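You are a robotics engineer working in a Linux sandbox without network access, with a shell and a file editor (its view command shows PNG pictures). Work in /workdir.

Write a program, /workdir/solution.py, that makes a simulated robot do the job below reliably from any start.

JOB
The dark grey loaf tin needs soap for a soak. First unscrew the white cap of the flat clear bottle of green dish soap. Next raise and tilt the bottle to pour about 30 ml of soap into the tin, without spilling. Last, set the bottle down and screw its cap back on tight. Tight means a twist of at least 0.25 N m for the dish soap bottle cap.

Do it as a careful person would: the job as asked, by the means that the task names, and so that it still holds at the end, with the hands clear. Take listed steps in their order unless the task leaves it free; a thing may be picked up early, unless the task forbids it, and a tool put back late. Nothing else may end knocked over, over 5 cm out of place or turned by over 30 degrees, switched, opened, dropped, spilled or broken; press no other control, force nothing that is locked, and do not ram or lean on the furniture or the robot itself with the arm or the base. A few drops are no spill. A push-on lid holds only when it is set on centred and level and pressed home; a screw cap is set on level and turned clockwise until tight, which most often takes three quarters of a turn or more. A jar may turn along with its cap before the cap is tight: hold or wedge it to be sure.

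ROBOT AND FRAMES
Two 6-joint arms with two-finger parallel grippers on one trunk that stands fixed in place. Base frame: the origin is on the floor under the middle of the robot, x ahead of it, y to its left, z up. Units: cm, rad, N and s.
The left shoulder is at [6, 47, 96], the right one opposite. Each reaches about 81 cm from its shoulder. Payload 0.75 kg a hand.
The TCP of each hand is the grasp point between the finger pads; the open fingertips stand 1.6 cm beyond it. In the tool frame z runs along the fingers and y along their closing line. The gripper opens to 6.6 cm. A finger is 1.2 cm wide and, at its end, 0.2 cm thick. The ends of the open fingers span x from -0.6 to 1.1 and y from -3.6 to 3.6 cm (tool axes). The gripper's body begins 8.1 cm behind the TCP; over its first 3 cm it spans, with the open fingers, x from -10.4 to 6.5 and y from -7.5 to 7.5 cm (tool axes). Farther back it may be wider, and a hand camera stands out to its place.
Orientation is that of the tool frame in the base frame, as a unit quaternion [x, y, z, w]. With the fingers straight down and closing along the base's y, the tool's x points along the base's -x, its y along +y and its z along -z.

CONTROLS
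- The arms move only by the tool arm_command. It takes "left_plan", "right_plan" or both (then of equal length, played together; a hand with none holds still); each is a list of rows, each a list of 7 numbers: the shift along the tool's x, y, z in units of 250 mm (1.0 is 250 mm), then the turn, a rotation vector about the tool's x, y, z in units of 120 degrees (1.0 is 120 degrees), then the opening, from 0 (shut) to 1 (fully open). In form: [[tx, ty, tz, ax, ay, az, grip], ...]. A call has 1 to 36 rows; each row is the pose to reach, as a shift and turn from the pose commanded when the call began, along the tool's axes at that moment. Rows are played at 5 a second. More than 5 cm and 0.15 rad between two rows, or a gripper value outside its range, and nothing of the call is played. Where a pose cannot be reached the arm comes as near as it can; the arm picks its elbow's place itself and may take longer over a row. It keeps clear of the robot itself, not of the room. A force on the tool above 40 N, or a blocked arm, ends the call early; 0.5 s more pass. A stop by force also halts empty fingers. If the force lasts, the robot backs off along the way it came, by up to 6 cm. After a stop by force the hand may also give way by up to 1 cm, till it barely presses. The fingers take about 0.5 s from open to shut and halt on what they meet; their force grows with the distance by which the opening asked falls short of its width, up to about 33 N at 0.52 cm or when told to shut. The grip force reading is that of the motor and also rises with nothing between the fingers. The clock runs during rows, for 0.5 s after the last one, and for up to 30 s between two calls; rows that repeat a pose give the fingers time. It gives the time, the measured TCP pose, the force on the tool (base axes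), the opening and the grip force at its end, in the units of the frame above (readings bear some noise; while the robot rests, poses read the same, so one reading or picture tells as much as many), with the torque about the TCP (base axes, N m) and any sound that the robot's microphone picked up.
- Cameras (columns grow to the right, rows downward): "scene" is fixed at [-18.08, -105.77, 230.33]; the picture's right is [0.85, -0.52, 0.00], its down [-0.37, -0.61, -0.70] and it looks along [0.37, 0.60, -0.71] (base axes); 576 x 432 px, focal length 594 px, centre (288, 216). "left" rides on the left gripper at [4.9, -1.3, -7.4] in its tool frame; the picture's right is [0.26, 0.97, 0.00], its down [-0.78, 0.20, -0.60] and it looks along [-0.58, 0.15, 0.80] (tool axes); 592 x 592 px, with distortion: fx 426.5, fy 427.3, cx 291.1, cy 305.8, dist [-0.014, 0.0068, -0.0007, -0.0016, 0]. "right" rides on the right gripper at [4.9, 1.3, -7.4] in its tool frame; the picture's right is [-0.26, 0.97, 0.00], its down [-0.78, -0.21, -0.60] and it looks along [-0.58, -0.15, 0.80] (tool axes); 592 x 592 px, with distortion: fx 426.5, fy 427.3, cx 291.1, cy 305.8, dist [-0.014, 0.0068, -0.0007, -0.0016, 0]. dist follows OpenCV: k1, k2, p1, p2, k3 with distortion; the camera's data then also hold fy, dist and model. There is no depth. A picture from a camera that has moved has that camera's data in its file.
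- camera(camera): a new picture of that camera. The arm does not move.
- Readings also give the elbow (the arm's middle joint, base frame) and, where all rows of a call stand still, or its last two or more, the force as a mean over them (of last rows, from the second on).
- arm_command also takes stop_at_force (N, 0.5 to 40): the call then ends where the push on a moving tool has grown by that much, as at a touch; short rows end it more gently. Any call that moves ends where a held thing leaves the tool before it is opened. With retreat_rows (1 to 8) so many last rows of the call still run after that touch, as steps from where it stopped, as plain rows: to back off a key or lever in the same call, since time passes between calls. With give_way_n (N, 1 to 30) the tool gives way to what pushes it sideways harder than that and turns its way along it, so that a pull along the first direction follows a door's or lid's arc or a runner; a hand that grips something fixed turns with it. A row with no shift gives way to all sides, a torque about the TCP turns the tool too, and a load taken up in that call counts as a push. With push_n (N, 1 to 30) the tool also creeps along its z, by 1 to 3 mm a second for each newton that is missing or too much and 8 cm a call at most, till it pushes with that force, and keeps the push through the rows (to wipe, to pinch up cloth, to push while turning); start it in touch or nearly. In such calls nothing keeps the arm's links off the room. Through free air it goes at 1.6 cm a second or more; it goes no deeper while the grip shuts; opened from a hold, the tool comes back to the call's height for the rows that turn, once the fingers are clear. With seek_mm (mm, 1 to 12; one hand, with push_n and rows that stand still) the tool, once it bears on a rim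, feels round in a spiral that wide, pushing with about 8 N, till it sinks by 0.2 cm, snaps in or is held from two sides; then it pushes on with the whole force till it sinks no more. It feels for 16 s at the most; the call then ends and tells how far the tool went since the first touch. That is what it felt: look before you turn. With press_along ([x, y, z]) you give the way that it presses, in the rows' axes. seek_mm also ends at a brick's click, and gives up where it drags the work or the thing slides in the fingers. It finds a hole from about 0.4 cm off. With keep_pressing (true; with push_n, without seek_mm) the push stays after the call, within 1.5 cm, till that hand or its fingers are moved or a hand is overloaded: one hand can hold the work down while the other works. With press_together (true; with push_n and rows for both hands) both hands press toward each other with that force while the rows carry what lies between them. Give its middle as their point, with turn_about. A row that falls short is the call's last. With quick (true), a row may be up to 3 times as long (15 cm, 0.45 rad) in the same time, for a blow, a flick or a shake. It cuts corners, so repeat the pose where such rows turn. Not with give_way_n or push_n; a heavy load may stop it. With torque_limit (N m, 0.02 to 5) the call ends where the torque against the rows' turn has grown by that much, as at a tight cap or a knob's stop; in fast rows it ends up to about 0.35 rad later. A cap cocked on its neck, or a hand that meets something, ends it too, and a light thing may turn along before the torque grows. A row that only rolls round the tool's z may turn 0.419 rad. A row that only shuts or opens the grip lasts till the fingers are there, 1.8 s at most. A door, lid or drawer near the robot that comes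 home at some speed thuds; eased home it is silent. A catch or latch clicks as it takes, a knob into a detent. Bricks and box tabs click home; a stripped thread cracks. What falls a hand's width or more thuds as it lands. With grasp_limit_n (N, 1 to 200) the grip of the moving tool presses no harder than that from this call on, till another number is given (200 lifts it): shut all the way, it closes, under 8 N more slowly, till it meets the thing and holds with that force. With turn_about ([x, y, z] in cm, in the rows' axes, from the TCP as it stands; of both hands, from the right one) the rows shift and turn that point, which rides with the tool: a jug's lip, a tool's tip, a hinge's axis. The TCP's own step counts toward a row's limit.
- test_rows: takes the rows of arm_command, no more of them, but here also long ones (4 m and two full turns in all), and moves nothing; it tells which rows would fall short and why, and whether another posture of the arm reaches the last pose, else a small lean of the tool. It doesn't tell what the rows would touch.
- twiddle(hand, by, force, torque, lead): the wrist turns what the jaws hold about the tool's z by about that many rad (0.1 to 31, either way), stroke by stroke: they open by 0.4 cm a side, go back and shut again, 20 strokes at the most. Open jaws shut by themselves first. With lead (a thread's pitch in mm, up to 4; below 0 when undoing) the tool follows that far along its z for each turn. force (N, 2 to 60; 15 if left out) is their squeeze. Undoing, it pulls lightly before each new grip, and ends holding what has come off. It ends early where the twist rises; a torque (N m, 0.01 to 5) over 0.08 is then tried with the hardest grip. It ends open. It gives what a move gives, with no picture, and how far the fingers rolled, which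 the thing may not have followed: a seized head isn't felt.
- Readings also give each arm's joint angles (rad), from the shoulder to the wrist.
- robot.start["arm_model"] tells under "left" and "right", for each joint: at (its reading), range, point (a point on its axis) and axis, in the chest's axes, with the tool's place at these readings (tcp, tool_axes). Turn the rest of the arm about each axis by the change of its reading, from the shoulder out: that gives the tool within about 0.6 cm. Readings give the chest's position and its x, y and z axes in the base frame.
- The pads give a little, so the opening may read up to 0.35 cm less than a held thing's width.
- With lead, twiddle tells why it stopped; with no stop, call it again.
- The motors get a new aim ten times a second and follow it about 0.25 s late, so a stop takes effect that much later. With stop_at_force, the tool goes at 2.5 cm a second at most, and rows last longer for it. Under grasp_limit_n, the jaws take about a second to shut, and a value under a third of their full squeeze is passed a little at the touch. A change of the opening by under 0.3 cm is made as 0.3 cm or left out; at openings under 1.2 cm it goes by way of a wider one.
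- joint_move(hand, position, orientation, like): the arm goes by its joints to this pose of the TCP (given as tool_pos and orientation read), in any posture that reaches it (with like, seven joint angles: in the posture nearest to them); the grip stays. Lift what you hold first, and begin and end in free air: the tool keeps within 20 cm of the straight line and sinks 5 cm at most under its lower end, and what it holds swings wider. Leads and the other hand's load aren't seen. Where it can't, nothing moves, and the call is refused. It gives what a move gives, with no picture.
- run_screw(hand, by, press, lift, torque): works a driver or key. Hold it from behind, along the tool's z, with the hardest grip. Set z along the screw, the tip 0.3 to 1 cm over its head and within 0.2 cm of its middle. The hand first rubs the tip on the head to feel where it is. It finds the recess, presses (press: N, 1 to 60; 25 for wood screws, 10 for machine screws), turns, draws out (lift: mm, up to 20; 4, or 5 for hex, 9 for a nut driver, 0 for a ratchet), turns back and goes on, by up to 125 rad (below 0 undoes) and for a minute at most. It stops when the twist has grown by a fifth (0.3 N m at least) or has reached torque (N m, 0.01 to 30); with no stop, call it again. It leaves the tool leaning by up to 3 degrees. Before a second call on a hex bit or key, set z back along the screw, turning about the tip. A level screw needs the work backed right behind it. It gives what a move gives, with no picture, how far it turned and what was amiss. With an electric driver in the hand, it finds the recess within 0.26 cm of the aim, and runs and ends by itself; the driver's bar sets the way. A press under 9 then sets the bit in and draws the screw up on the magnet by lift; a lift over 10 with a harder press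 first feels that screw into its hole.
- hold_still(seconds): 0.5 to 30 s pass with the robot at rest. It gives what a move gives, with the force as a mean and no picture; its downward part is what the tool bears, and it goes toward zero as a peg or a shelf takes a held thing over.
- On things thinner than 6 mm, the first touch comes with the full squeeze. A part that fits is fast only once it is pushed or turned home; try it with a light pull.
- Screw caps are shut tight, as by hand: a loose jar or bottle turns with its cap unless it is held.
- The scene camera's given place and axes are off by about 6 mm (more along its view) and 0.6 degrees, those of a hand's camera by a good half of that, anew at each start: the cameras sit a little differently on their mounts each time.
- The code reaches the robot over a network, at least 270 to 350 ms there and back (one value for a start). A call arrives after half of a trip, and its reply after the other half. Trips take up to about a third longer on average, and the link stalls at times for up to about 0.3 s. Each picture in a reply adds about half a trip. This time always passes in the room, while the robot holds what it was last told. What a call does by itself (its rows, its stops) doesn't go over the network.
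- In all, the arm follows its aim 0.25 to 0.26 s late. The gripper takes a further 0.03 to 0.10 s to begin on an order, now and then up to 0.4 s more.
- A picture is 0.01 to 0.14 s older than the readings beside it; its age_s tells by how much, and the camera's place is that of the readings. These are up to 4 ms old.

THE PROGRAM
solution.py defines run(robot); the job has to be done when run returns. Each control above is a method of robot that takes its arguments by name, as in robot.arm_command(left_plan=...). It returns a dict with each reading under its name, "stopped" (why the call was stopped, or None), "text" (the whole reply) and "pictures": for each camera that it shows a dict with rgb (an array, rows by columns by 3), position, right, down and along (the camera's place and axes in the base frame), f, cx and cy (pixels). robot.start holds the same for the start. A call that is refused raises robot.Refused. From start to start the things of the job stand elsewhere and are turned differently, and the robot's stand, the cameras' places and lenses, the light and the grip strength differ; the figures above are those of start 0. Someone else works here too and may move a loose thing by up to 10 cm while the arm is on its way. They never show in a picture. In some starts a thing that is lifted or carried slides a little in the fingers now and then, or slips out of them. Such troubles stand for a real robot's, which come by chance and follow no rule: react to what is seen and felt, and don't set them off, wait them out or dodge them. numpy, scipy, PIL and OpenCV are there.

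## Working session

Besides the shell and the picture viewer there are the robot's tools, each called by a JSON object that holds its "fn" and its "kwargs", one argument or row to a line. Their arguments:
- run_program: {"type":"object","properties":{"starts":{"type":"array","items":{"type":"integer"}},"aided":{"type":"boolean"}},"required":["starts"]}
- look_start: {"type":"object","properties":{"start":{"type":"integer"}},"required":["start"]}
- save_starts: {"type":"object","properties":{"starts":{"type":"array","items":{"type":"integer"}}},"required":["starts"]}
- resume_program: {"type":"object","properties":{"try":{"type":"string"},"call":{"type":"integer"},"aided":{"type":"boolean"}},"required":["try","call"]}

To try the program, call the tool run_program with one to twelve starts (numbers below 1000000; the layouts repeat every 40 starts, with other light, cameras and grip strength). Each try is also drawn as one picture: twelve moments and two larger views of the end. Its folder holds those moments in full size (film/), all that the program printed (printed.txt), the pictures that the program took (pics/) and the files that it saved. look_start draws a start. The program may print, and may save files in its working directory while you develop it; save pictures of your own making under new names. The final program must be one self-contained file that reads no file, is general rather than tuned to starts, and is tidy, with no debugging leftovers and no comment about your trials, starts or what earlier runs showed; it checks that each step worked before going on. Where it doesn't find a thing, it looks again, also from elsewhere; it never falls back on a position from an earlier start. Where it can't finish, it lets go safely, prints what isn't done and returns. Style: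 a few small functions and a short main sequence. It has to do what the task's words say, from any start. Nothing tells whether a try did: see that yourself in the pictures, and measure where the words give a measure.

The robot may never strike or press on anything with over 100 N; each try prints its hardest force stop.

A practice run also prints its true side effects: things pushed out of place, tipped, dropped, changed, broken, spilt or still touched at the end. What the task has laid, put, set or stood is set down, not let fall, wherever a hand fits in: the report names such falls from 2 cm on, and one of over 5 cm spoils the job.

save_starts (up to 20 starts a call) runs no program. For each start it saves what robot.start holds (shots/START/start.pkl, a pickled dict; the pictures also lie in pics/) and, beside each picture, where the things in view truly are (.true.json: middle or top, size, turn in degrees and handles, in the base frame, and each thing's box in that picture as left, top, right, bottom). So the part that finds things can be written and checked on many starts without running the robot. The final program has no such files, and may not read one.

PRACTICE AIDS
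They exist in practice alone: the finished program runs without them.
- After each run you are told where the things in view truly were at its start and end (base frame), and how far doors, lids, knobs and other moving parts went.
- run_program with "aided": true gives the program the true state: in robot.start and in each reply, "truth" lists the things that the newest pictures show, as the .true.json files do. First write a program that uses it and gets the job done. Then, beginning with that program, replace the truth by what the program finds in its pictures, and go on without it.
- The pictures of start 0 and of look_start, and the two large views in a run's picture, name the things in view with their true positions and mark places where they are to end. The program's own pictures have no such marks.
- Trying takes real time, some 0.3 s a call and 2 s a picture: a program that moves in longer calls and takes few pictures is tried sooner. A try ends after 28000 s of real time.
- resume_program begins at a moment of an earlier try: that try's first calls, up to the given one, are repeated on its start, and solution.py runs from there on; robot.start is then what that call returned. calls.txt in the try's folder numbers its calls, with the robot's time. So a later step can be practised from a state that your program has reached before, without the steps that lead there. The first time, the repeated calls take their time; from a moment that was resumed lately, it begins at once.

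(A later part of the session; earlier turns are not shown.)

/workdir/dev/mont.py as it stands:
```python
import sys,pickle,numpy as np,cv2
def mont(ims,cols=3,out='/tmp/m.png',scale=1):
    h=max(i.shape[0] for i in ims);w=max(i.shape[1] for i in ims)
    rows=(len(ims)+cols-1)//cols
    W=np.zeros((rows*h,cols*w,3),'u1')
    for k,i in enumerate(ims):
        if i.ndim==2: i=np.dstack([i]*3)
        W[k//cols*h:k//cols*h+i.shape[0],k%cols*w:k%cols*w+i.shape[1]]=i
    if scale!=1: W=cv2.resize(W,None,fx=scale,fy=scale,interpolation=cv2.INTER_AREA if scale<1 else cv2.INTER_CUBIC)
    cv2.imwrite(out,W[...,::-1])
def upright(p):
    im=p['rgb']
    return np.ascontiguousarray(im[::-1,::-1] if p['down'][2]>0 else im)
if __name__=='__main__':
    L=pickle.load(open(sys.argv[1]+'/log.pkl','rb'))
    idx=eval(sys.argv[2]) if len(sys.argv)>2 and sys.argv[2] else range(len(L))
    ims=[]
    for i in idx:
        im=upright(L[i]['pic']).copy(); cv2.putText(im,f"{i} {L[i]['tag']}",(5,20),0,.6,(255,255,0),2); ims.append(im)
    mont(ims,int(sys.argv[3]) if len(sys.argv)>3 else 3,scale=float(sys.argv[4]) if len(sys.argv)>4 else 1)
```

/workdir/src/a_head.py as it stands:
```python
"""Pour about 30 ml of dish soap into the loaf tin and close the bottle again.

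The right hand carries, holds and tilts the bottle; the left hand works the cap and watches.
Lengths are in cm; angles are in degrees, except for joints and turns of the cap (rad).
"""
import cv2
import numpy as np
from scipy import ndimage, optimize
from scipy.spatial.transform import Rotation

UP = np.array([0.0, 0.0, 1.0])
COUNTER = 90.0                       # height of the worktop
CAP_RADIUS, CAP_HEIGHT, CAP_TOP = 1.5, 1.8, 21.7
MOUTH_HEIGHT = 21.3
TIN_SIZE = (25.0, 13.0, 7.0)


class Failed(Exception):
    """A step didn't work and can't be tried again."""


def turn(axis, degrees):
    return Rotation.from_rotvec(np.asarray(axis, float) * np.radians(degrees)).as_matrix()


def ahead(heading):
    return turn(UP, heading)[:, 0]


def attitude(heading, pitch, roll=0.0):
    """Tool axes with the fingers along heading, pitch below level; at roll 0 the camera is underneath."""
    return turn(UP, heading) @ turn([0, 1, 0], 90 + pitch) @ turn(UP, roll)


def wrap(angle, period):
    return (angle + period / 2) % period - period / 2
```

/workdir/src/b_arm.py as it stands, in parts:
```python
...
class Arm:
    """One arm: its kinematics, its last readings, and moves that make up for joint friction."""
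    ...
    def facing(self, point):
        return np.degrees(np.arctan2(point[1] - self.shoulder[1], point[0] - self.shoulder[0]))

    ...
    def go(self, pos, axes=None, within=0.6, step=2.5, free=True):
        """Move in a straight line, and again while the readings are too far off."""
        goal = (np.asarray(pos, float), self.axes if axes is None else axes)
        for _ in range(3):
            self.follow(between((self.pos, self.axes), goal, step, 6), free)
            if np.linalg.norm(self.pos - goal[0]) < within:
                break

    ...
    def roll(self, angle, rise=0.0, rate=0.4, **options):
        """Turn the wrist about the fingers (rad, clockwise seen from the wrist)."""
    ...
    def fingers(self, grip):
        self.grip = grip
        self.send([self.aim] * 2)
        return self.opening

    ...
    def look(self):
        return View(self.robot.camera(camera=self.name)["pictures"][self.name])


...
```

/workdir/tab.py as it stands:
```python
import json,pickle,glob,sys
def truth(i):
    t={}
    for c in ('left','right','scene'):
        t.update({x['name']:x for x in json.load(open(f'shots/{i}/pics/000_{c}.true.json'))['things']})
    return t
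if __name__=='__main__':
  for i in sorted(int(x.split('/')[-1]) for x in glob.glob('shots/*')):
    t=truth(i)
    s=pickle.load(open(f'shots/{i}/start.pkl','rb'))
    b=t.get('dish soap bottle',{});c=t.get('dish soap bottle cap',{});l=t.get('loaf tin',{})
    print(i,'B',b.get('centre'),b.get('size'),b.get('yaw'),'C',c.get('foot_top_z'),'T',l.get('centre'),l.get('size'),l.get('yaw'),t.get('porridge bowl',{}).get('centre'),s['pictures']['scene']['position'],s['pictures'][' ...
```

```bash
cd /workdir && ls dev && wc -l dev/* && cat dev/e4.py dev/e3.py | head -120; python3 tab.py | cut -c1-170
```

```text
base.py
e1.py
e2.py
e3.py
e4.py
e5.py
e6.py
hook.py
mont.py
ov.py
t.py
top.py
  101 dev/base.py
   15 dev/e1.py
   22 dev/e2.py
   28 dev/e3.py
   19 dev/e4.py
   16 dev/e5.py
   38 dev/e6.py
   39 dev/hook.py
   20 dev/mont.py
   22 dev/ov.py
   11 dev/t.py
   29 dev/top.py
  360 total
def run(robot):
    A = Arm(robot, 'right'); L = Arm(robot, 'left'); A.grip = L.grip = 0
    snap(robot, 'right', 'start')
    L.line([40, 33, 112], frame(-60, 90)); L.show('view')
    M = np.array([53.1, 10, 104.]); yaw = 48
    def pose(t):
        R = frame(yaw, 0, -t); m = M + UP * max(0, 19 * np.cos(np.radians(t)))
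        return m + 11.8 * R[:, 0], R
    A.line(A.p + 14 * UP)
    A.line(*pose(0)); snap(robot, 'left', '0'); snap(robot, 'right', '0')
    t0 = 0
    for t in (60, 80, 86, 90, 94, 98, 102, 106, 110):
        ts = np.linspace(t0, t, int(np.ceil((t - t0) / 4)) + 1)[1:]; t0 = t
        r = A.play([(*pose(x), 0) for x in ts]); A.show(f'tilt {t}'); print(extra(r)); tr(r, 'dish soap bottle', 'loaf tin')
        snap(robot, 'left', str(t)); snap(robot, 'right', str(t))
        if t >= 90:
            robot.hold_still(seconds=2); snap(robot, 'left', str(t) + ' later')
    A.play([(*pose(x), 0) for x in np.linspace(110, 0, 20)[1:]]); snap(robot, 'left', 'end'); r = snap(robot, 'right', 'end'); tr(r)
    dump()
def run(robot):
    T = things(robot.start); b = np.array(T['dish soap bottle']['centre']); yaw = T['dish soap bottle']['yaw']; tin = np.array(T['loaf tin']['centre'])
    A = Arm(robot, 'right'); L = Arm(robot, 'left')
    g = np.array([b[0], b[1], 100.])
    A.jump(g - 12 * head(yaw) + 8 * UP, frame(yaw, 0)); A.line(g - 8 * head(yaw)); print(qerr(A))
    A.line(g, step=1.5); print(qerr(A))
    A.line(grip=0, hold=3)
    A.line(g + 12 * UP); A.show('lift'); print(qerr(A))
    A.read(robot.hold_still(seconds=2)); A.show('lift'); print(qerr(A))
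    S = np.array([31, 13, 100.])
    A.line(S + 12 * UP, frame(67, 0)); print(qerr(A))
    A.line(S - .6 * UP); A.show('down'); print(qerr(A))
    r = snap(robot, 'right', 'down'); tr(r, 'dish soap bottle')
    c = np.array(things(r)['dish soap bottle cap']['centre'])
    L.line(c + [-6, 8, 5], frame(-54, 90)); print(qerr(L))
    L.line(c + [0, 0, 5]); print(qerr(L)); roll(L, 2.8); L.show('rolled')
    L.line(L.p - 3.2 * UP, step=1); L.show('at'); print(qerr(L)); snap(robot, 'left', 'at')
    for s in range(2):
        L.line(grip=0, hold=2); L.show('shut'); tr(snap(robot, 'left', 'shut'), 'dish soap bottle cap', 'dish soap bottle')
        for k in range(4):
            r = roll(L, -1.4, .07); L.show('turn'); print(extra(r)); tr(r, 'dish soap bottle cap', 'dish soap bottle')
        if s == 0:
            L.line(grip=.8, hold=1); roll(L, 5.6, step=.41)
    snap(robot, 'left', 'turned')
    L.line(L.p + 3 * UP, step=.5); L.show('lift'); tr(snap(robot, 'left', 'lifted')); snap(robot, 'right', 'lifted')
    roll(L, 2.8, step=.41); snap(robot, 'left', 'lifted')
    L.line([30, 32, 115], frame(-40, 85)); snap(robot, 'left', 'away')
    dump()
0 B [58.4, -13.4, 100.7] [7.9, 4.5, 21.4] 140.0 C [109.9, 111.7] T [57.4, 20.9, 93.5] [25.0, 13.0, 7.0] 9.0 [65.5, 38.5, 93.4] [ -18.08 -105.77  230.33] 593.5
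1 B [48.3, -7.8, 100.7] [7.9, 4.5, 21.4] 42.0 C [109.9, 111.7] T [53.1, 14.1, 93.5] [25.0, 13.0, 7.0] -82.0 [60.5, 43.5, 93.4] [ 89.95 -63.65 163.18] 593.5
2 B [58.8, -12.9, 100.7] [7.9, 4.5, 21.4] -6.0 C [109.9, 111.7] T [52.0, 17.0, 93.5] [25.0, 13.0, 7.0] -90.0 [60.5, 38.5, 93.4] [ 31.43  68.82 177.07] 593.5
3 B [67.7, -16.9, 100.7] [7.9, 4.5, 21.4] 115.0 C None T [58.3, 18.2, 93.5] [25.0, 13.0, 7.0] -7.0 [65.5, 38.5, 93.4] [  3.07 -53.19 178.86] 443.7
4 B [68.7, -18.0, 100.7] [7.9, 4.5, 21.4] -29.0 C None T [53.1, 8.1, 93.5] [25.0, 13.0, 7.0] -80.0 [60.5, 33.5, 93.4] [ 48.85  80.64 166.62] 502.3
5 B [59.4, -22.9, 100.7] [7.9, 4.5, 21.4] -58.0 C [109.9, 111.7] T [52.6, 16.6, 93.5] [25.0, 13.0, 7.0] -173.0 [60.5, 33.5, 93.4] [  15.04 -107.34  180.55] 593.5
6 B [62.4, -10.0, 100.7] [7.9, 4.5, 21.4] 102.0 C None T [53.7, 11.9, 93.5] [25.0, 13.0, 7.0] 79.0 [60.5, 43.5, 93.4] [-28.07 -77.12 186.49] 593.5
7 B [53.5, -7.5, 100.7] [7.9, 4.5, 21.4] -102.0 C None T [50.7, 16.9, 93.5] [25.0, 13.0, 7.0] 106.0 [60.5, 43.5, 93.4] [-12.98  65.55 150.47] 592.4
8 B [46.6, -11.1, 100.7] [7.9, 4.5, 21.4] 17.0 C [109.9, 111.7] T [53.4, 16.1, 93.5] [25.0, 13.0, 7.0] 94.0 [60.5, 38.5, 93.4] [ 42.9   73.94 170.83] 524.3
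9 B [51.4, -2.8, 100.7] [7.9, 4.5, 21.4] 35.0 C None T [52.0, 27.0, 93.5] [25.0, 13.0, 7.0] -90.0 [60.5, 48.5, 93.4] [ -1.28  52.4  178.56] 494.9
10 B [60.2, -20.9, 100.7] [7.9, 4.5, 21.4] -99.0 C [109.9, 111.7] T [57.6, 16.0, 93.5] [25.0, 13.0, 7.0] 179.0 [60.5, 33.5, 93.4] [-58.07 -68.02 204.09] 593.5
11 B [57.8, -19.7, 100.7] [7.9, 4.5, 21.4] 66.0 C [109.9, 111.7] T [57.0, 19.5, 93.5] [25.0, 13.0, 7.0] 166.0 [60.5, 38.5, 93.4] [  5.    63.98 169.78] 431.7
12 B [55.4, -12.0, 100.7] [7.9, 4.5, 21.4] -22.0 C [109.9, 111.7] T [52.7, 21.6, 93.5] [25.0, 13.0, 7.0] 174.0 [60.5, 38.5, 93.4] [  33.37 -106.09  188.01] 593.5
13 B [66.8, -20.9, 100.7] [7.9, 4.5, 21.4] 102.0 C [109.9, 111.7] T [59.4, 13.3, 93.5] [25.0, 13.0, 7.0] 173.0 [60.5, 33.5, 93.4] [-56.06 -69.14 205.35] 593.5
14 B [53.7, -13.3, 100.7] [7.9, 4.5, 21.4] -65.0 C [109.9, 111.7] T [51.3, 12.3, 93.5] [25.0, 13.0, 7.0] -77.0 [60.5, 38.5, 93.4] [-13.61 -57.61 160.97] 583.4
15 B [60.2, -24.0, 100.7] [7.9, 4.5, 21.4] 162.0 C [109.9, 111.7] T [53.3, 14.9, 93.5] [25.0, 13.0, 7.0] -177.0 [60.5, 33.5, 93.4] [ 22.38 -78.47 161.13] 593.5
16 B [69.1, -11.8, 100.7] [7.9, 4.5, 21.4] -27.0 C None T [62.3, 14.7, 93.5] [25.0, 13.0, 7.0] 73.0 None [ 11.05 -70.23 166.17] 471.9
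17 B [55.1, -4.9, 100.7] [7.9, 4.5, 21.4] -15.0 C None T [67.1, 22.0, 93.5] [25.0, 13.0, 7.0] -3.0 None [ 24.81 -78.98 164.44] 593.5
18 B [55.1, -20.2, 100.7] [7.9, 4.5, 21.4] 110.0 C None T [52.1, 14.4, 93.5] [25.0, 13.0, 7.0] 15.0 [60.5, 33.5, 93.4] [-34.19 -90.34 159.72] 593.5
19 B [67.4, -11.6, 100.7] [7.9, 4.5, 21.4] -53.0 C None T [56.1, 20.5, 93.5] [25.0, 13.0, 7.0] -170.0 [65.5, 38.5, 93.4] [  8.59 -58.17 178.14] 426.5
20 B [59.6, -16.5, 100.7] [7.9, 4.5, 21.4] 158.0 C [109.9, 111.7] T [55.0, 22.2, 93.5] [25.0, 13.0, 7.0] -177.0 [60.5, 38.5, 93.4] [ 84.91  54.98 183.71] 578.6
21 B [57.3, -4.9, 100.7] [7.9, 4.5, 21.4] 105.0 C None T [53.0, 24.3, 93.5] [25.0, 13.0, 7.0] 86.0 [60.5, 48.5, 93.4] [-12.51   1.1  150.04] 233.0
22 B [56.8, -7.8, 100.7] [7.9, 4.5, 21.4] -51.0 C None T [52.7, 16.1, 93.5] [25.0, 13.0, 7.0] -83.0 [60.5, 48.5, 93.4] [-21.22 -82.59 188.63] 593.5
23 B [62.0, -16.0, 100.7] [7.9, 4.5, 21.4] 63.0 C [109.9, 111.7] T [52.0, 12.0, 93.5] [25.0, 13.0, 7.0] -90.0 [60.5, 33.5, 93.4] [  4.84  62.87 171.63] 430.7
24 B [57.6, -14.1, 100.7] [7.9, 4.5, 21.4] 131.0 C [109.9, 111.7] T [50.2, 12.9, 93.5] [25.0, 13.0, 7.0] 2.0 [60.5, 33.5, 93.4] [ -3.42 -53.76 175.07] 503.7
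25 B [49.4, -4.8, 100.7] [7.9, 4.5, 21.4] -12.0 C None T [54.3, 20.1, 93.5] [25.0, 13.0, 7.0] 86.0 [60.5, 43.5, 93.4] [ 85.62  59.64 172.5 ] 558.6
26 B [47.7, -5.6, 100.7] [7.9, 4.5, 21.4] 177.0 C None T [51.5, 20.3, 93.5] [25.0, 13.0, 7.0] -94.0 [60.5, 43.5, 93.4] [ 52.82 -79.07 162.08] 559.7
27 B [53.3, -6.1, 100.7] [7.9, 4.5, 21.4] -120.0 C None T [52.0, 20.0, 93.5] [25.0, 13.0, 7.0] -68.0 [60.5, 43.5, 93.4] [ 77.16 -82.84 144.62] 593.5
28 B [52.8, -11.5, 100.7] [7.9, 4.5, 21.4] -143.0 C [109.9, 111.7] T [54.2, 14.1, 93.5] [25.0, 13.0, 7.0] -10.0 [60.5, 33.5, 93.4] [ 89.62 -81.9  137.82] 590.2
29 B [68.1, -18.2, 100.7] [7.9, 4.5, 21.4] 54.0 C None T [55.2, 6.8, 93.5] [25.0, 13.0, 7.0] 93.0 [60.5, 33.5, 93.4] [ 47.14  84.31 160.64] 593.5
30 B [63.2, -6.4, 100.7] [7.9, 4.5, 21.4] -43.0 C None T [52.2, 26.8, 93.5] [25.0, 13.0, 7.0] -175.0 [60.5, 43.5, 93.4] [  1.05 -60.16 171.43] 445.6
31 B [56.3, -23.2, 100.7] [7.9, 4.5, 21.4] -172.0 C [109.9, 111.7] T [50.5, 10.0, 93.5] [25.0, 13.0, 7.0] 115.0 [60.5, 33.5, 93.4] [ 53.97  95.89 200.72] 593.5
32 B [56.4, -8.0, 100.7] [7.9, 4.5, 21.4] -39.0 C None T [53.4, 24.5, 93.5] [25.0, 13.0, 7.0] 9.0 [60.5, 43.5, 93.4] [ 12.77 -64.16 175.12] 417.9
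33 B [55.7, -6.0, 100.7] [7.9, 4.5, 21.4] -117.0 C None T [55.3, 19.1, 93.5] [25.0, 13.0, 7.0] 87.0 [60.5, 43.5, 93.4] [ 24.73  89.93 132.55] 593.5
34 B [54.9, -0.8, 100.7] [7.9, 4.5, 21.4] 46.0 C None T [52.8, 24.6, 93.5] [25.0, 13.0, 7.0] -164.0 [60.5, 43.5, 93.4] [ 84.51 -79.79 149.17] 590.5
35 B [56.1, -10.4, 100.7] [7.9, 4.5, 21.4] -106.0 C None T [55.0, 18.5, 93.5] [25.0, 13.0, 7.0] 95.0 [60.5, 43.5, 93.4] [ -2.1   60.97 167.98] 479.8
36 B [66.7, -22.2, 100.7] [7.9, 4.5, 21.4] -91.0 C [109.9, 111.7] T [57.0, 17.0, 93.5] [25.0, 13.0, 7.0] 0.0 [60.5, 33.5, 93.4] [ -47.18 -131.87  162.4 ] 593.5
37 B [57.9, -1.5, 100.7] [7.9, 4.5, 21.4] -76.0 C None T [52.0, 23.3, 93.5] [25.0, 13.0, 7.0] 169.0 [60.5, 43.5, 93.4] [ -3.64 -78.7  129.69] 593.5
38 B [54.2, 3.9, 100.7] [7.9, 4.5, 21.4] 88.0 C [109.9, 111.7] T [51.3, 24.8, 93.5] [25.0, 13.0, 7.0] 71.0 None [ 61.69 -55.71 187.73] 593.5
39 B [56.1, -20.4, 100.7] [7.9, 4.5, 21.4] 165.0 C [109.9, 111.7] T [52.0, -0.6, 93.5] [25.0, 13.0, 7.0] 89.0 [60.5, 23.5, 93.4] [ 46.45  82.22 162.29] 593.5
```

```bash
cd /workdir && cat runs/009_start7/out.txt | cut -c1-260 | tail -45; python3 dev/mont.py runs/009_start7 "" 5 0.6
```

```text
4 PIC1 right look
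spot [33.5 16.  90. ] 4.281774790374389
5 11s r swing [ 43.46 -15.73 112.27] o6.6 q[ 0.7  -0.12  2.18  0.01 -0.49 -0.01] F[2. 0. 8.] Mz0.05 B[53.5, -7.5, 100.7] y-102 t0 C[53.5, -7.5, 110.8] y-102 t0  
6 PIC2 right look
7 13s r go [ 48.94 -11.53 110.64] o6.6 q[ 0.69  0.12  1.96  0.   -0.5  -0.  ] F[-12.  -9.  -1.] Mz-0.02 B[53.5, -7.5, 100.7] y-102 t0 C[53.5, -7.5, 110.8] y-102 t0  
8 PIC3 right look
9 15s r go [ 53.5   -7.39 110.89] o6.6 q[ 0.7   0.29  1.69  0.01 -0.41 -0.01] F[-12. -11.  -1.] Mz-0.02 B[53.5, -7.5, 100.7] y-102 t0 C[53.5, -7.5, 110.8] y-102 t0  
10 PIC4 right look
11 17s r fingers [ 53.51  -7.28 110.94] o2.73 q[ 0.69  0.29  1.69 -0.01 -0.41  0.01] F[-12.  -8.  -0.] Mz0.0 B[53.2, -7.3, 100.7] y-102 t2 C[52.9, -7.1, 110.8] y-102 t2  
12 18s r go [ 53.71  -7.33 113.14] o2.73 q[ 0.69  0.27  1.64  0.   -0.33  0.  ] F[  1.   0. -12.] Mz0.01 B[53.3, -7.3, 102.9] y-102 t2 C[53.1, -7.1, 113.0] y-102 t2  
13 19s r go [ 53.54  -7.51 113.62] o2.73 q[ 0.69  0.26  1.64  0.   -0.33 -0.  ] F[16. 14. -4.] Mz-0.05 B[53.2, -7.5, 103.4] y-102 t2 C[52.9, -7.3, 113.5] y-102 t2  
14 21s r go [ 50.36 -10.26 120.6 ] o2.73 q[ 0.69  0.07  1.67  0.   -0.17 -0.01] F[14. 11.  0.] Mz0.03 B[50.1, -10.2, 110.4] y-102 t2 C[49.8, -10.0, 120.5] y-102 t2  
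15 PIC5 right look
16 25s l swing [ 25.54  24.96 120.03] o6.6 q[ 0.84 -0.11  1.21  0.    2.04 -0.  ] F[ 2. -1.  6.] Mz0.02 B[50.1, -10.2, 110.3] y-102 t2 C[49.7, -10.1, 120.4] y-102 t2  
17 PIC6 left look
18 27s r swing [ 33.67  16.14 119.57] o2.7 q[ 1.16  0.47  1.1   0.01  0.01 -0.01] F[-11. -22.  -9.] Mz-0.01 B[33.6, 16.1, 109.0] y-76 t2 C[33.4, 16.2, 119.1] y-76 t2  
19 29s r go [ 33.68  16.05 111.29] o2.7 q[ 1.16  0.51  1.32  0.01 -0.24 -0.02] F[1. 2. 5.] Mz-0.02 B[33.4, 16.0, 100.8] y-76 t2 C[33.1, 16.2, 110.9] y-76 t2  
20 30s r go [ 33.67  16.14 111.77] o2.7 q[ 1.16  0.51  1.31  0.   -0.25  0.  ] F[ 0. -1. -8.] Mz0.03 B[33.3, 16.2, 101.3] y-76 t2 C[33.0, 16.3, 111.4] y-76 t2  
21 31s r lower [ 33.59  16.17 111.47] o2.7 q[ 1.16  0.52  1.32  0.01 -0.27 -0.01] F[2. 3. 5.] Mz0.04 B[33.3, 16.3, 101.0] y-76 t2 C[33.0, 16.3, 111.1] y-76 t2  
22 32s r lower [ 33.58  16.16 111.24] o2.7 q[ 1.16  0.52  1.32  0.02 -0.28 -0.01] F[ 0. -1.  5.] Mz0.04 B[33.3, 16.3, 100.7] y-76 t2 C[32.9, 16.3, 110.8] y-76 t2  
23 33s r lower [ 33.58  16.16 111.24] o2.7 q[ 1.16  0.52  1.33  0.02 -0.29 -0.01] F[1. 3. 8.] Mz-0.04 B[33.3, 16.3, 100.7] y-76 t2 C[32.9, 16.3, 110.8] y-76 t2  
True
24 35s r fingers [ 33.6   16.15 111.23] o6.6 q[ 1.16  0.52  1.33  0.02 -0.29 -0.02] F[2. 1. 1.] Mz0.05 B[33.6, 16.4, 100.7] y-76 t0 C[33.7, 16.4, 110.8] y-76 t0  
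25 PIC7 left look
26 37s r go [ 30.04   7.97 111.72] o6.6 q[ 1.16  0.23  1.76  0.01 -0.45 -0.01] F[ 7. 17. -2.] Mz0.01 B[33.6, 16.4, 100.7] y-76 t0 C[33.6, 16.4, 110.8] y-76 t0  
27 39s r go [ 29.13   6.04 100.18] o6.6 q[ 1.16  0.39  1.98 -0.01 -0.8   0.  ] F[0. 3. 7.] Mz-0.06 B[33.6, 16.4, 100.7] y-76 t0 C[33.6, 16.4, 110.8] y-76 t0  
28 PIC8 right look
29 PIC9 left look
30 42s l go [ 32.23  17.98 117.38] o6.6 q[ 0.84  0.22  0.89  0.    2.03 -0.01] F[-14.  13. -18.] Mz0.05 B[33.6, 16.4, 100.7] y-76 t0 C[33.6, 16.4, 110.8] y-76 t0  
31 PIC10 left look
32 43s l go [ 33.63  16.39 114.75] o6.6 q[ 0.84  0.26  0.93  0.    1.96 -0.01] F[ 3. -2.  9.] Mz0.01 B[33.6, 16.4, 100.7] y-76 t0 C[33.6, 16.4, 110.8] y-76 t0  
33 PIC11 left look
34 45s l go [ 33.7   16.28 111.99] o6.6 q[ 0.84  0.22  1.08  0.    1.84 -0.01] F[ 16. -16.  12.] Mz-0.04 B[33.6, 16.4, 100.7] y-76 t0 C[33.6, 16.4, 110.8] y-76 t0  
35 46s l go [ 33.63  16.38 111.78] o6.6 q[ 0.84  0.21  1.1   0.    1.83 -0.01] F[ 15. -16.  13.] Mz-0.03 B[33.6, 16.4, 100.7] y-76 t0 C[33.6, 16.4, 110.8] y-76 t0  
36 PIC12 left look
37 48s l fingers [ 33.55  16.47 111.79] o2.89 q[ 0.84  0.21  1.11  0.    1.82 -0.01] F[ 7. -6.  0.] Mz0.0 B[33.4, 16.3, 100.7] y-76 t1 C[33.2, 16.2, 110.8] y-76 t1  
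38 50s l roll [ 33.48  16.42 111.86] o2.89 q[ 0.84  0.21  1.11  0.    1.82 -0.66] F[ 5. -6.  2.] Mz0.02 B[33.8, 16.5, 100.8] y-113 t3 C[33.4, 16.2, 110.9] y-113 t3  
39 52s l fingers [ 33.46  16.42 111.88] o6.58 q[ 0.84  0.2   1.11  0.    1.82 -0.66] F[ 6. -5.  1.] Mz-0.03 B[34.2, 16.9, 100.7] y-113 t0 C[34.2, 16.9, 110.8] y-113 t0  
40 PIC13 right look
41 53s r go [31.78 11.37 99.89] o6.6 q[ 1.15  0.54  1.71 -0.02 -0.67  0.01] F[ -8. -15.   2.] Mz-0.07 B[34.2, 16.8, 100.7] y-113 t0 C[34.2, 16.8, 110.8] y-113 t0  
42 PIC14 right look
43 56s r go [34.24 16.79 99.84] o6.6 q[ 1.15  0.7   1.4  -0.03 -0.52  0.02] F[ -8. -17.   3.] Mz-0.01 B[34.2, 16.8, 100.7] y-113 t0 C[34.2, 16.8, 110.8] y-113 t0  
44 58s r fingers [34.33 16.92 99.86] o3.93 q[ 1.15  0.7   1.39 -0.03 -0.52  0.02] F[ -4. -13.   2.] Mz0.04 B[33.7, 17.0, 100.7] y-111 t2 C[33.4, 17.1, 110.8] y-111 t2  
45 PIC15 right look
46 PIC16 left look
```

View /tmp/m.png

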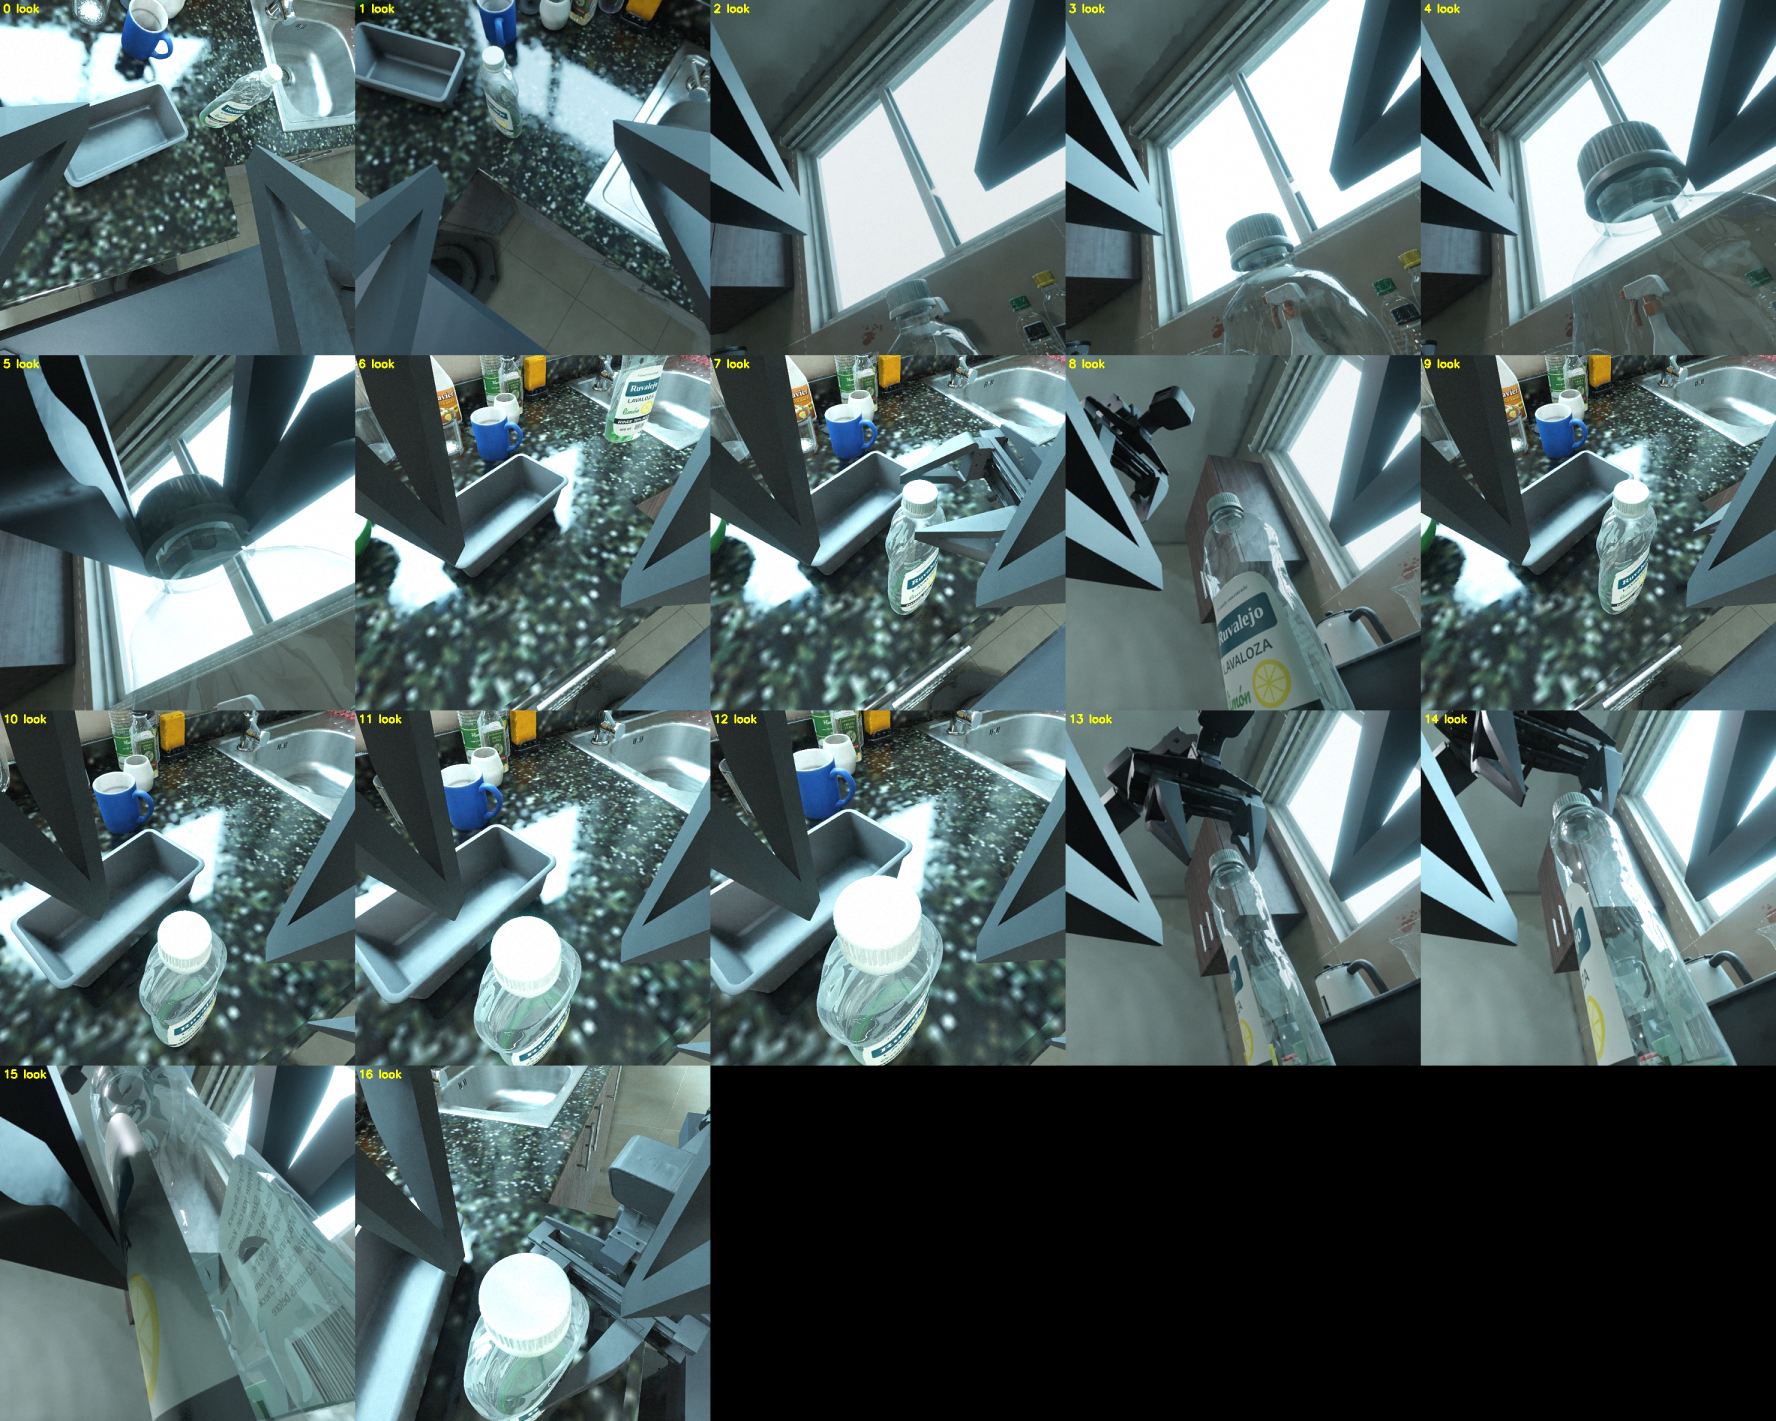

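```bash
cd /workdir && for r in 006_start1 007_start1; do ls runs/$r runs/$r/pics | head -50; done; tail -30 runs/006_start1/printed.txt | cut -c1-250; python3 dev/mont.py runs/006_start1 "" 4 0.7
```

```text
runs/006_start1:
calls.txt
film
film.png
log.pkl
pics
printed.txt
solution.py

runs/006_start1/pics:
000_left.json
000_left.png
000_right.json
000_right.png
000_scene.json
000_scene.png
012_right.json
012_right.png
019_left.json
019_left.png
021_left.json
021_left.png
033_left.json
033_left.png
039_left.json
039_left.png
041_left.json
041_left.png
042_right.json
042_right.png
045_left.json
045_left.png
048_left.json
048_left.png
runs/007_start1:
calls.txt
film
film.png
log.pkl
out.txt
pics
printed.txt
solution.py

runs/007_start1/pics:
049_right.json
049_right.png
054_left.json
054_left.png
055_right.json
055_right.png
057_left.json
057_left.png
059_right.json
059_right.png
061_left.json
061_left.png
062_right.json
062_right.png
064_left.json
064_left.png
066_right.json
066_right.png
068_left.json
068_left.png
069_right.json
069_right.png
072_left.json
072_left.png
074_left.json
074_left.png
075_right.json
075_right.png
078_left.json
078_left.png
080_left.json
080_left.png
081_right.json
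081_right.png
084_left.json
084_left.png
086_left.json
086_left.png
087_right.json
left joints allow a turn about the tool's z of: [4.363, -1.571]
    {'name': 'dish soap bottle cap', 'centre': [32.6, 12.7, 111.1], 'yaw': -56.0, 'tilt': 3, 'foot_top_z': [110.1, 112.1]}
    {'name': 'dish soap bottle', 'centre': [32.0, 12.8, 100.8], 'yaw': 67.0, 'tilt': 3, 'foot_top_z': [89.9, 111.6]}
turn left t 39.7 cmd [ 32.2   12.6  112.88] err [-0.04 -0.46 -1.19] rot [ 1.5  0.6 -0.9] F [ 0.  -2.8 -2. ] M [ 0.18  0.27 -0.05] open 2.83 31.8 q [ 0.93  0.34  0.    0.91 -0.01  1.92  2.77]
left joints allow a turn about the tool's z of: [5.76, -0.175]
    {'name': 'dish soap bottle cap', 'centre': [32.3, 13.1, 111.3], 'yaw': 25.0, 'tilt': 1, 'foot_top_z': [110.4, 112.2]}
    {'name': 'dish soap bottle', 'centre': [31.8, 12.9, 100.8], 'yaw': 67.0, 'tilt': 3, 'foot_top_z': [89.9, 111.6]}
shut left t 47.3 cmd [ 32.2   12.6  112.88] err [ 0.14 -0.32 -0.9 ] rot [1.4 0.3 0.2] F [ 6.1 -9.4  6.6] M [0.42 0.16 0.07] open 2.9 33.6 q [ 0.93  0.34  0.    0.91 -0.01  1.92 -2.82]
    {'name': 'dish soap bottle cap', 'centre': [32.5, 12.8, 111.2], 'yaw': 21.0, 'tilt': 3, 'foot_top_z': [110.2, 112.1]}
    {'name': 'dish soap bottle', 'centre': [31.9, 12.9, 100.8], 'yaw': 67.0, 'tilt': 3, 'foot_top_z': [89.9, 111.6]}
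turn left t 49.9 cmd [ 32.2   12.6  112.95] err [ 0.19 -0.18 -0.86] rot [ 1.4  0.1 -0.2] F [-9.1 13.  -8.4] M [-0.29 -0.29 -0.01] open 2.9 33.3 q [ 0.92  0.34  0.    0.9  -0.01  1.92 -1.43]
left joints allow a turn about the tool's z of: [1.571, -4.363]
    {'name': 'dish soap bottle cap', 'centre': [32.5, 12.7, 111.3], 'yaw': 100.0, 'tilt': 2, 'foot_top_z': [110.4, 112.2]}
    {'name': 'dish soap bottle', 'centre': [32.0, 12.8, 100.8], 'yaw': 67.0, 'tilt': 3, 'foot_top_z': [89.9, 111.6]}
turn left t 51.7 cmd [ 32.2   12.6  113.02] err [ 0.07 -0.22 -0.76] rot [ 1.2  0.1 -0.5] F [-5.3  6.9 -7.6] M [-0.27 -0.2   0.  ] open 2.9 33.0 q [ 0.93  0.34  0.    0.9  -0.01  1.93 -0.03]
left joints allow a turn about the tool's z of: [2.967, -2.967]
    {'name': 'dish soap bottle cap', 'centre': [32.7, 12.7, 111.4], 'yaw': -180.0, 'tilt': 5, 'foot_top_z': [110.4, 112.5]}
    {'name': 'dish soap bottle', 'centre': [32.0, 12.8, 100.8], 'yaw': 67.0, 'tilt': 4, 'foot_top_z': [89.9, 111.6]}
turn left t 53.7 cmd [ 32.2   12.6  113.09] err [-0.15 -0.35 -0.71] rot [ 1.1  0.4 -0.8] F [-7.1  8.5 -9. ] M [-0.13 -0.08 -0.02] open 2.9 32.9 q [ 0.93  0.34  0.    0.89 -0.    1.93  1.37]
left joints allow a turn about the tool's z of: [4.363, -1.571]
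    {'name': 'dish soap bottle cap', 'centre': [32.5, 12.8, 111.6], 'yaw': -100.0, 'tilt': 6, 'foot_top_z': [110.5, 112.6]}
    {'name': 'dish soap bottle', 'centre': [32.0, 12.8, 100.8], 'yaw': 67.0, 'tilt': 3, 'foot_top_z': [89.9, 111.6]}
turn left t 55.6 cmd [ 32.2   12.6  113.16] err [-0.06 -0.25 -0.64] rot [ 0.9  0.3 -0.7] F [-4.5  6.6 -5.9] M [-0.02  0.09 -0.03] open 2.9 33.6 q [ 0.93  0.34  0.    0.89 -0.    1.93  2.77]
left joints allow a turn about the tool's z of: [5.76, -0.175]
    {'name': 'dish soap bottle cap', 'centre': [32.4, 12.9, 111.7], 'yaw': -19.0, 'tilt': 4, 'foot_top_z': [110.7, 112.7]}
    {'name': 'dish soap bottle', 'centre': [31.9, 12.9, 100.8], 'yaw': 67.0, 'tilt': 3, 'foot_top_z': [89.9, 111.6]}
lift left t 58.3 cmd [ 32.2   12.6  116.16] err [-0.11 -0.17 -0.28] rot [ 0.6  0.  -0.3] F [-16.5  21.2 -20.1] M [-0.41 -0.16 -0.1 ] open 2.9 32.9 q [ 0.93  0.4   0.    0.66 -0.    2.09  2.78]
    {'name': 'dish soap bottle', 'centre': [31.9, 12.9, 100.8], 'yaw': 67.0, 'tilt': 3, 'foot_top_z': [89.9, 111.6]}
    {'name': 'dish soap bottle cap', 'centre': [32.3, 13.0, 115.1], 'yaw': -19.0, 'tilt': 4, 'foot_top_z': [114.1, 116.1]}
    {'name': 'loaf tin', 'centre': [53.1, 14.1, 93.5], 'yaw': -82.0, 'tilt': 0, 'foot_top_z': [90.0, 97.0]}
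```

View /tmp/m.png

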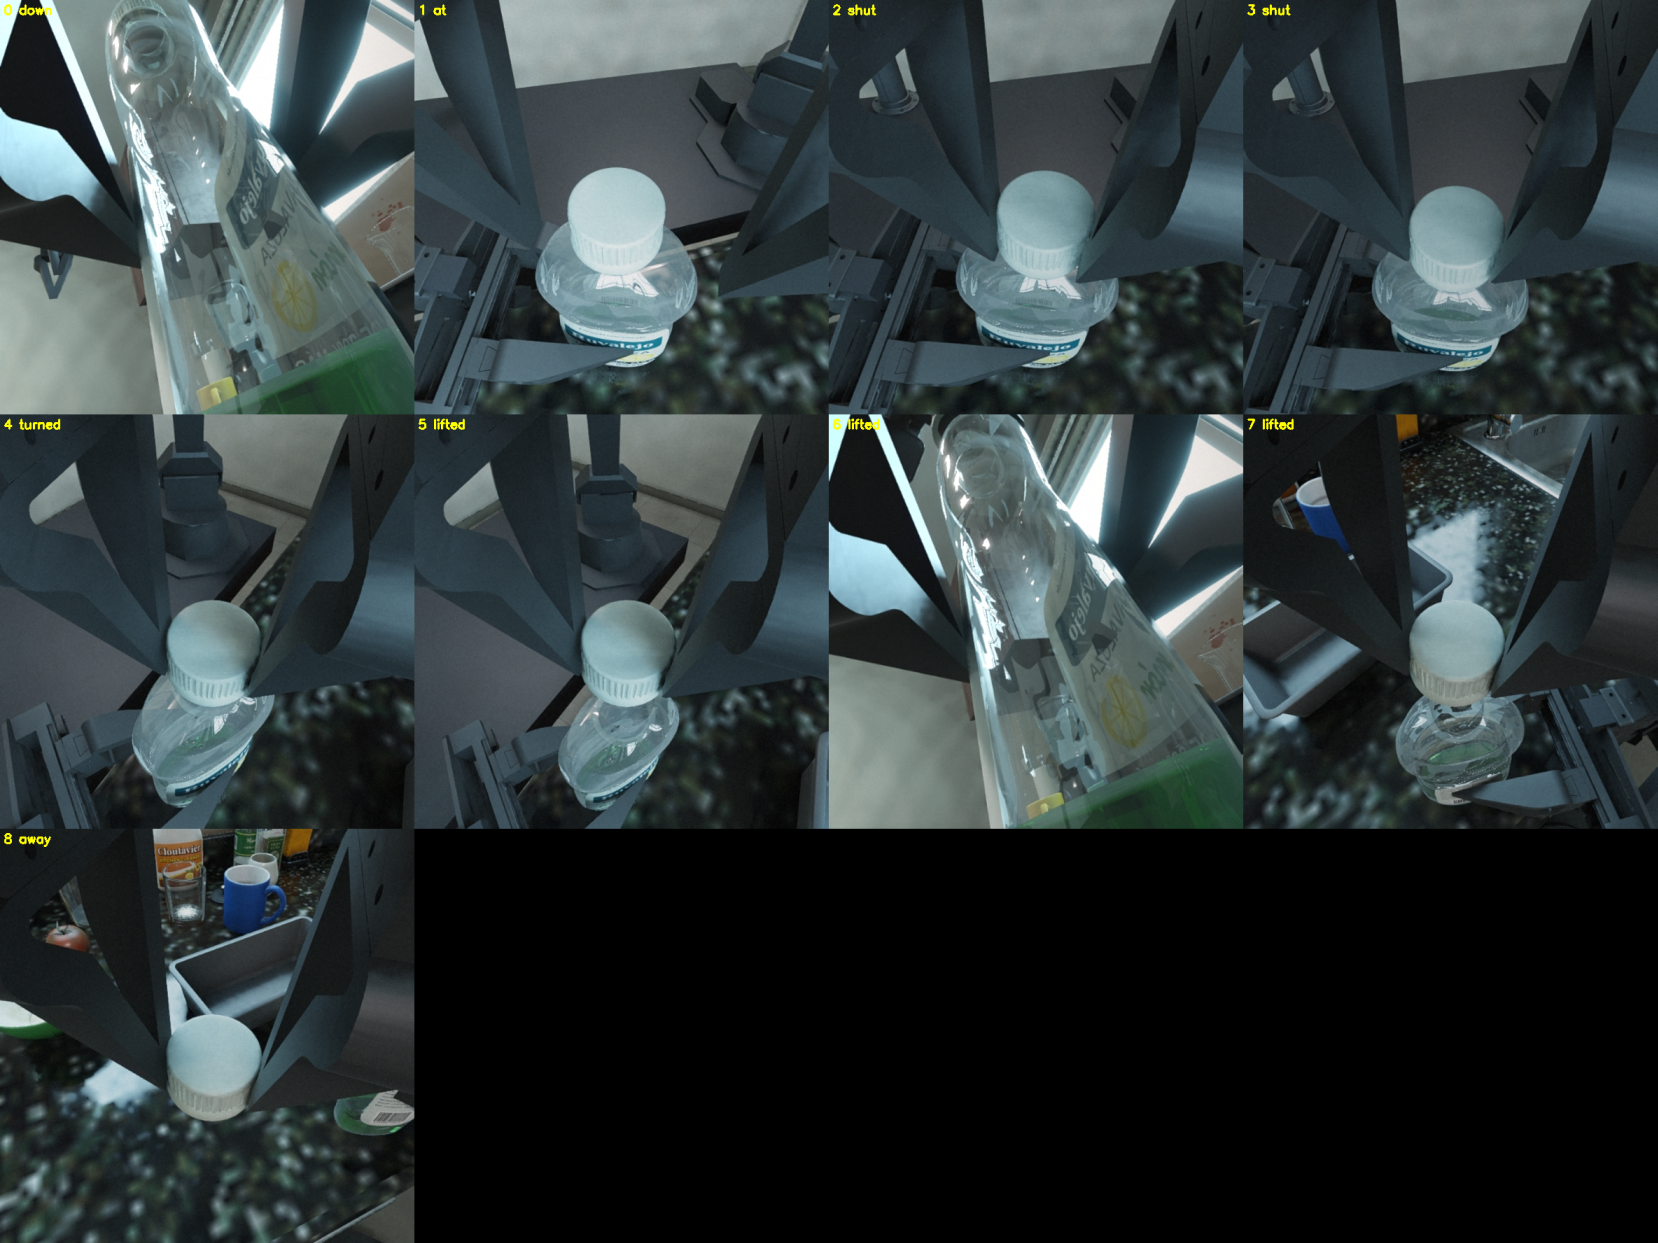

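```bash
cd /workdir && tail -6 runs/009_start7/calls.txt | cut -c1-200
cat > dev/e7.py <<'E'
class View:
    def __init__(s, pic): s.pic = pic
def run(robot):
    T = robot.T; left, right = Arm(robot, 'left'), Arm(robot, 'right'); right.grip = 0
    left.look()
    cap = np.array(T['dish soap bottle cap']['centre']); hl = left.facing(cap); RL = attitude(hl, 90)
    left.go(cap + 4 * UP, RL, .3); left.roll(2.8)
    left.go(cap + .8 * UP, RL @ turn(UP, 160), .3); left.fingers(0); left.look()
    for k in range(4): left.roll(-1.4, rise=.1); left.look()
    left.roll(2.8 - 0, rise=0) if 0 else None
    seat = left.pos.copy()
    left.go(seat + 3 * UP, left.axes); left.roll(2.8); left.look()
    left.go(seat + 3 * UP - 3 * ahead(hl), RL); left.look()
    left.go(seat + 3 * UP + 3 * ahead(hl), RL); left.look()
    left.go(seat + 2 * UP + 2 * ahead(hl), RL); left.look()
    left.go(seat + 7 * UP + 1 * ahead(hl), RL); left.look()
    left.go(seat + 2 * UP - 6 * ahead(hl), RL); left.look()
    left.go(seat + 3 * UP, RL); left.roll(-2.8); left.look()
E
cat src/a_head.py src/b_arm.py dev/e7.py dev/hook.py > solution.py
```

```text
41 53.4 s arm_command
42 54.0 s camera
43 55.7 s arm_command
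44 57.7 s arm_command
45 58.1 s camera
46 58.5 s camera
```

{"fn": "resume_program", "kwargs": {
  "try": "009_start7",
  "call": 44,
  "aided": true
}}

```text
start 7: the program ran to its end; ended at 93 s after 30 calls; force stops 0; side effects: dish soap is still touched; dish soap/cap is still touched; picture: runs/010_start7/film.png
truly, at the start (base frame, cm): dish soap bottle middle [53.5, -7.5, 100.7], turned -102.0 degrees; loaf tin middle [50.7, 16.9, 93.5], turned 106.0 degrees; porridge bowl middle [60.5, 43.5, 93.4], turned -90.0 degrees; dish brush middle [32.0, 80.0, 92.0], turned -90.0 degrees; used fork middle [60.0, 56.0, 91.1], turned -6.0 degrees; greasy spoon middle [60.0, 61.0, 90.9], turned 3.0 degrees; mug of coffee middle [59.0, 71.5, 94.7], turned -120.0 degrees
truly, at the end (base frame, cm): dish soap bottle middle [33.8, 17.1, 100.7], turned -111.0 degrees; loaf tin middle [50.7, 16.9, 93.5], turned 106.0 degrees; dish soap bottle cap middle [33.4, 17.0, 118.7], turned 49.0 degrees; top drawer middle [47.5, 18.4, 77.4], slid to 0.0 (shut 0.0, open 42.0); porridge bowl middle [60.5, 43.5, 93.4], turned -90.0 degrees; used mug middle [71.0, 6.5, 94.7], turned -140.0 degrees
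truly, parts that move: tap lever turns from 0 (shut) to 26 (open) degrees: 0 at the start, 0 to 0 on the way, 0 at the end; top drawer slides from 0 (shut) to 420 (open) mm: 0 at the start, 0 to 0 on the way, 0 at the end
(hl), RL); left.look()
    ~~~~~~~^^^^^^^^^^^^^^^^^^^^^^^^^^^^^^^^^^^
  File "solution.py", line 138, in go
    self.follow(between((self.pos, self.axes), goal, step, 6), free)
    ~~~~~~~~~~~^^^^^^^^^^^^^^^^^^^^^^^^^^^^^^^^^^^^^^^^^^^^^^^^^^^^^
  File "solution.py", line 132, in follow
    self.learn(start)
    ~~~~~~~~~~^^^^^^^
  File "solution.py", line 100, in learn
    asked = self.joints_for(*self.aim, self.joints)
  File "solution.py", line 79, in joints_for
    raise Failed(f"the {self.name} arm can't reach {np.round(pos)}")
<run_path>.Failed: the left arm can't reach [ 33.  18. 122.]
```

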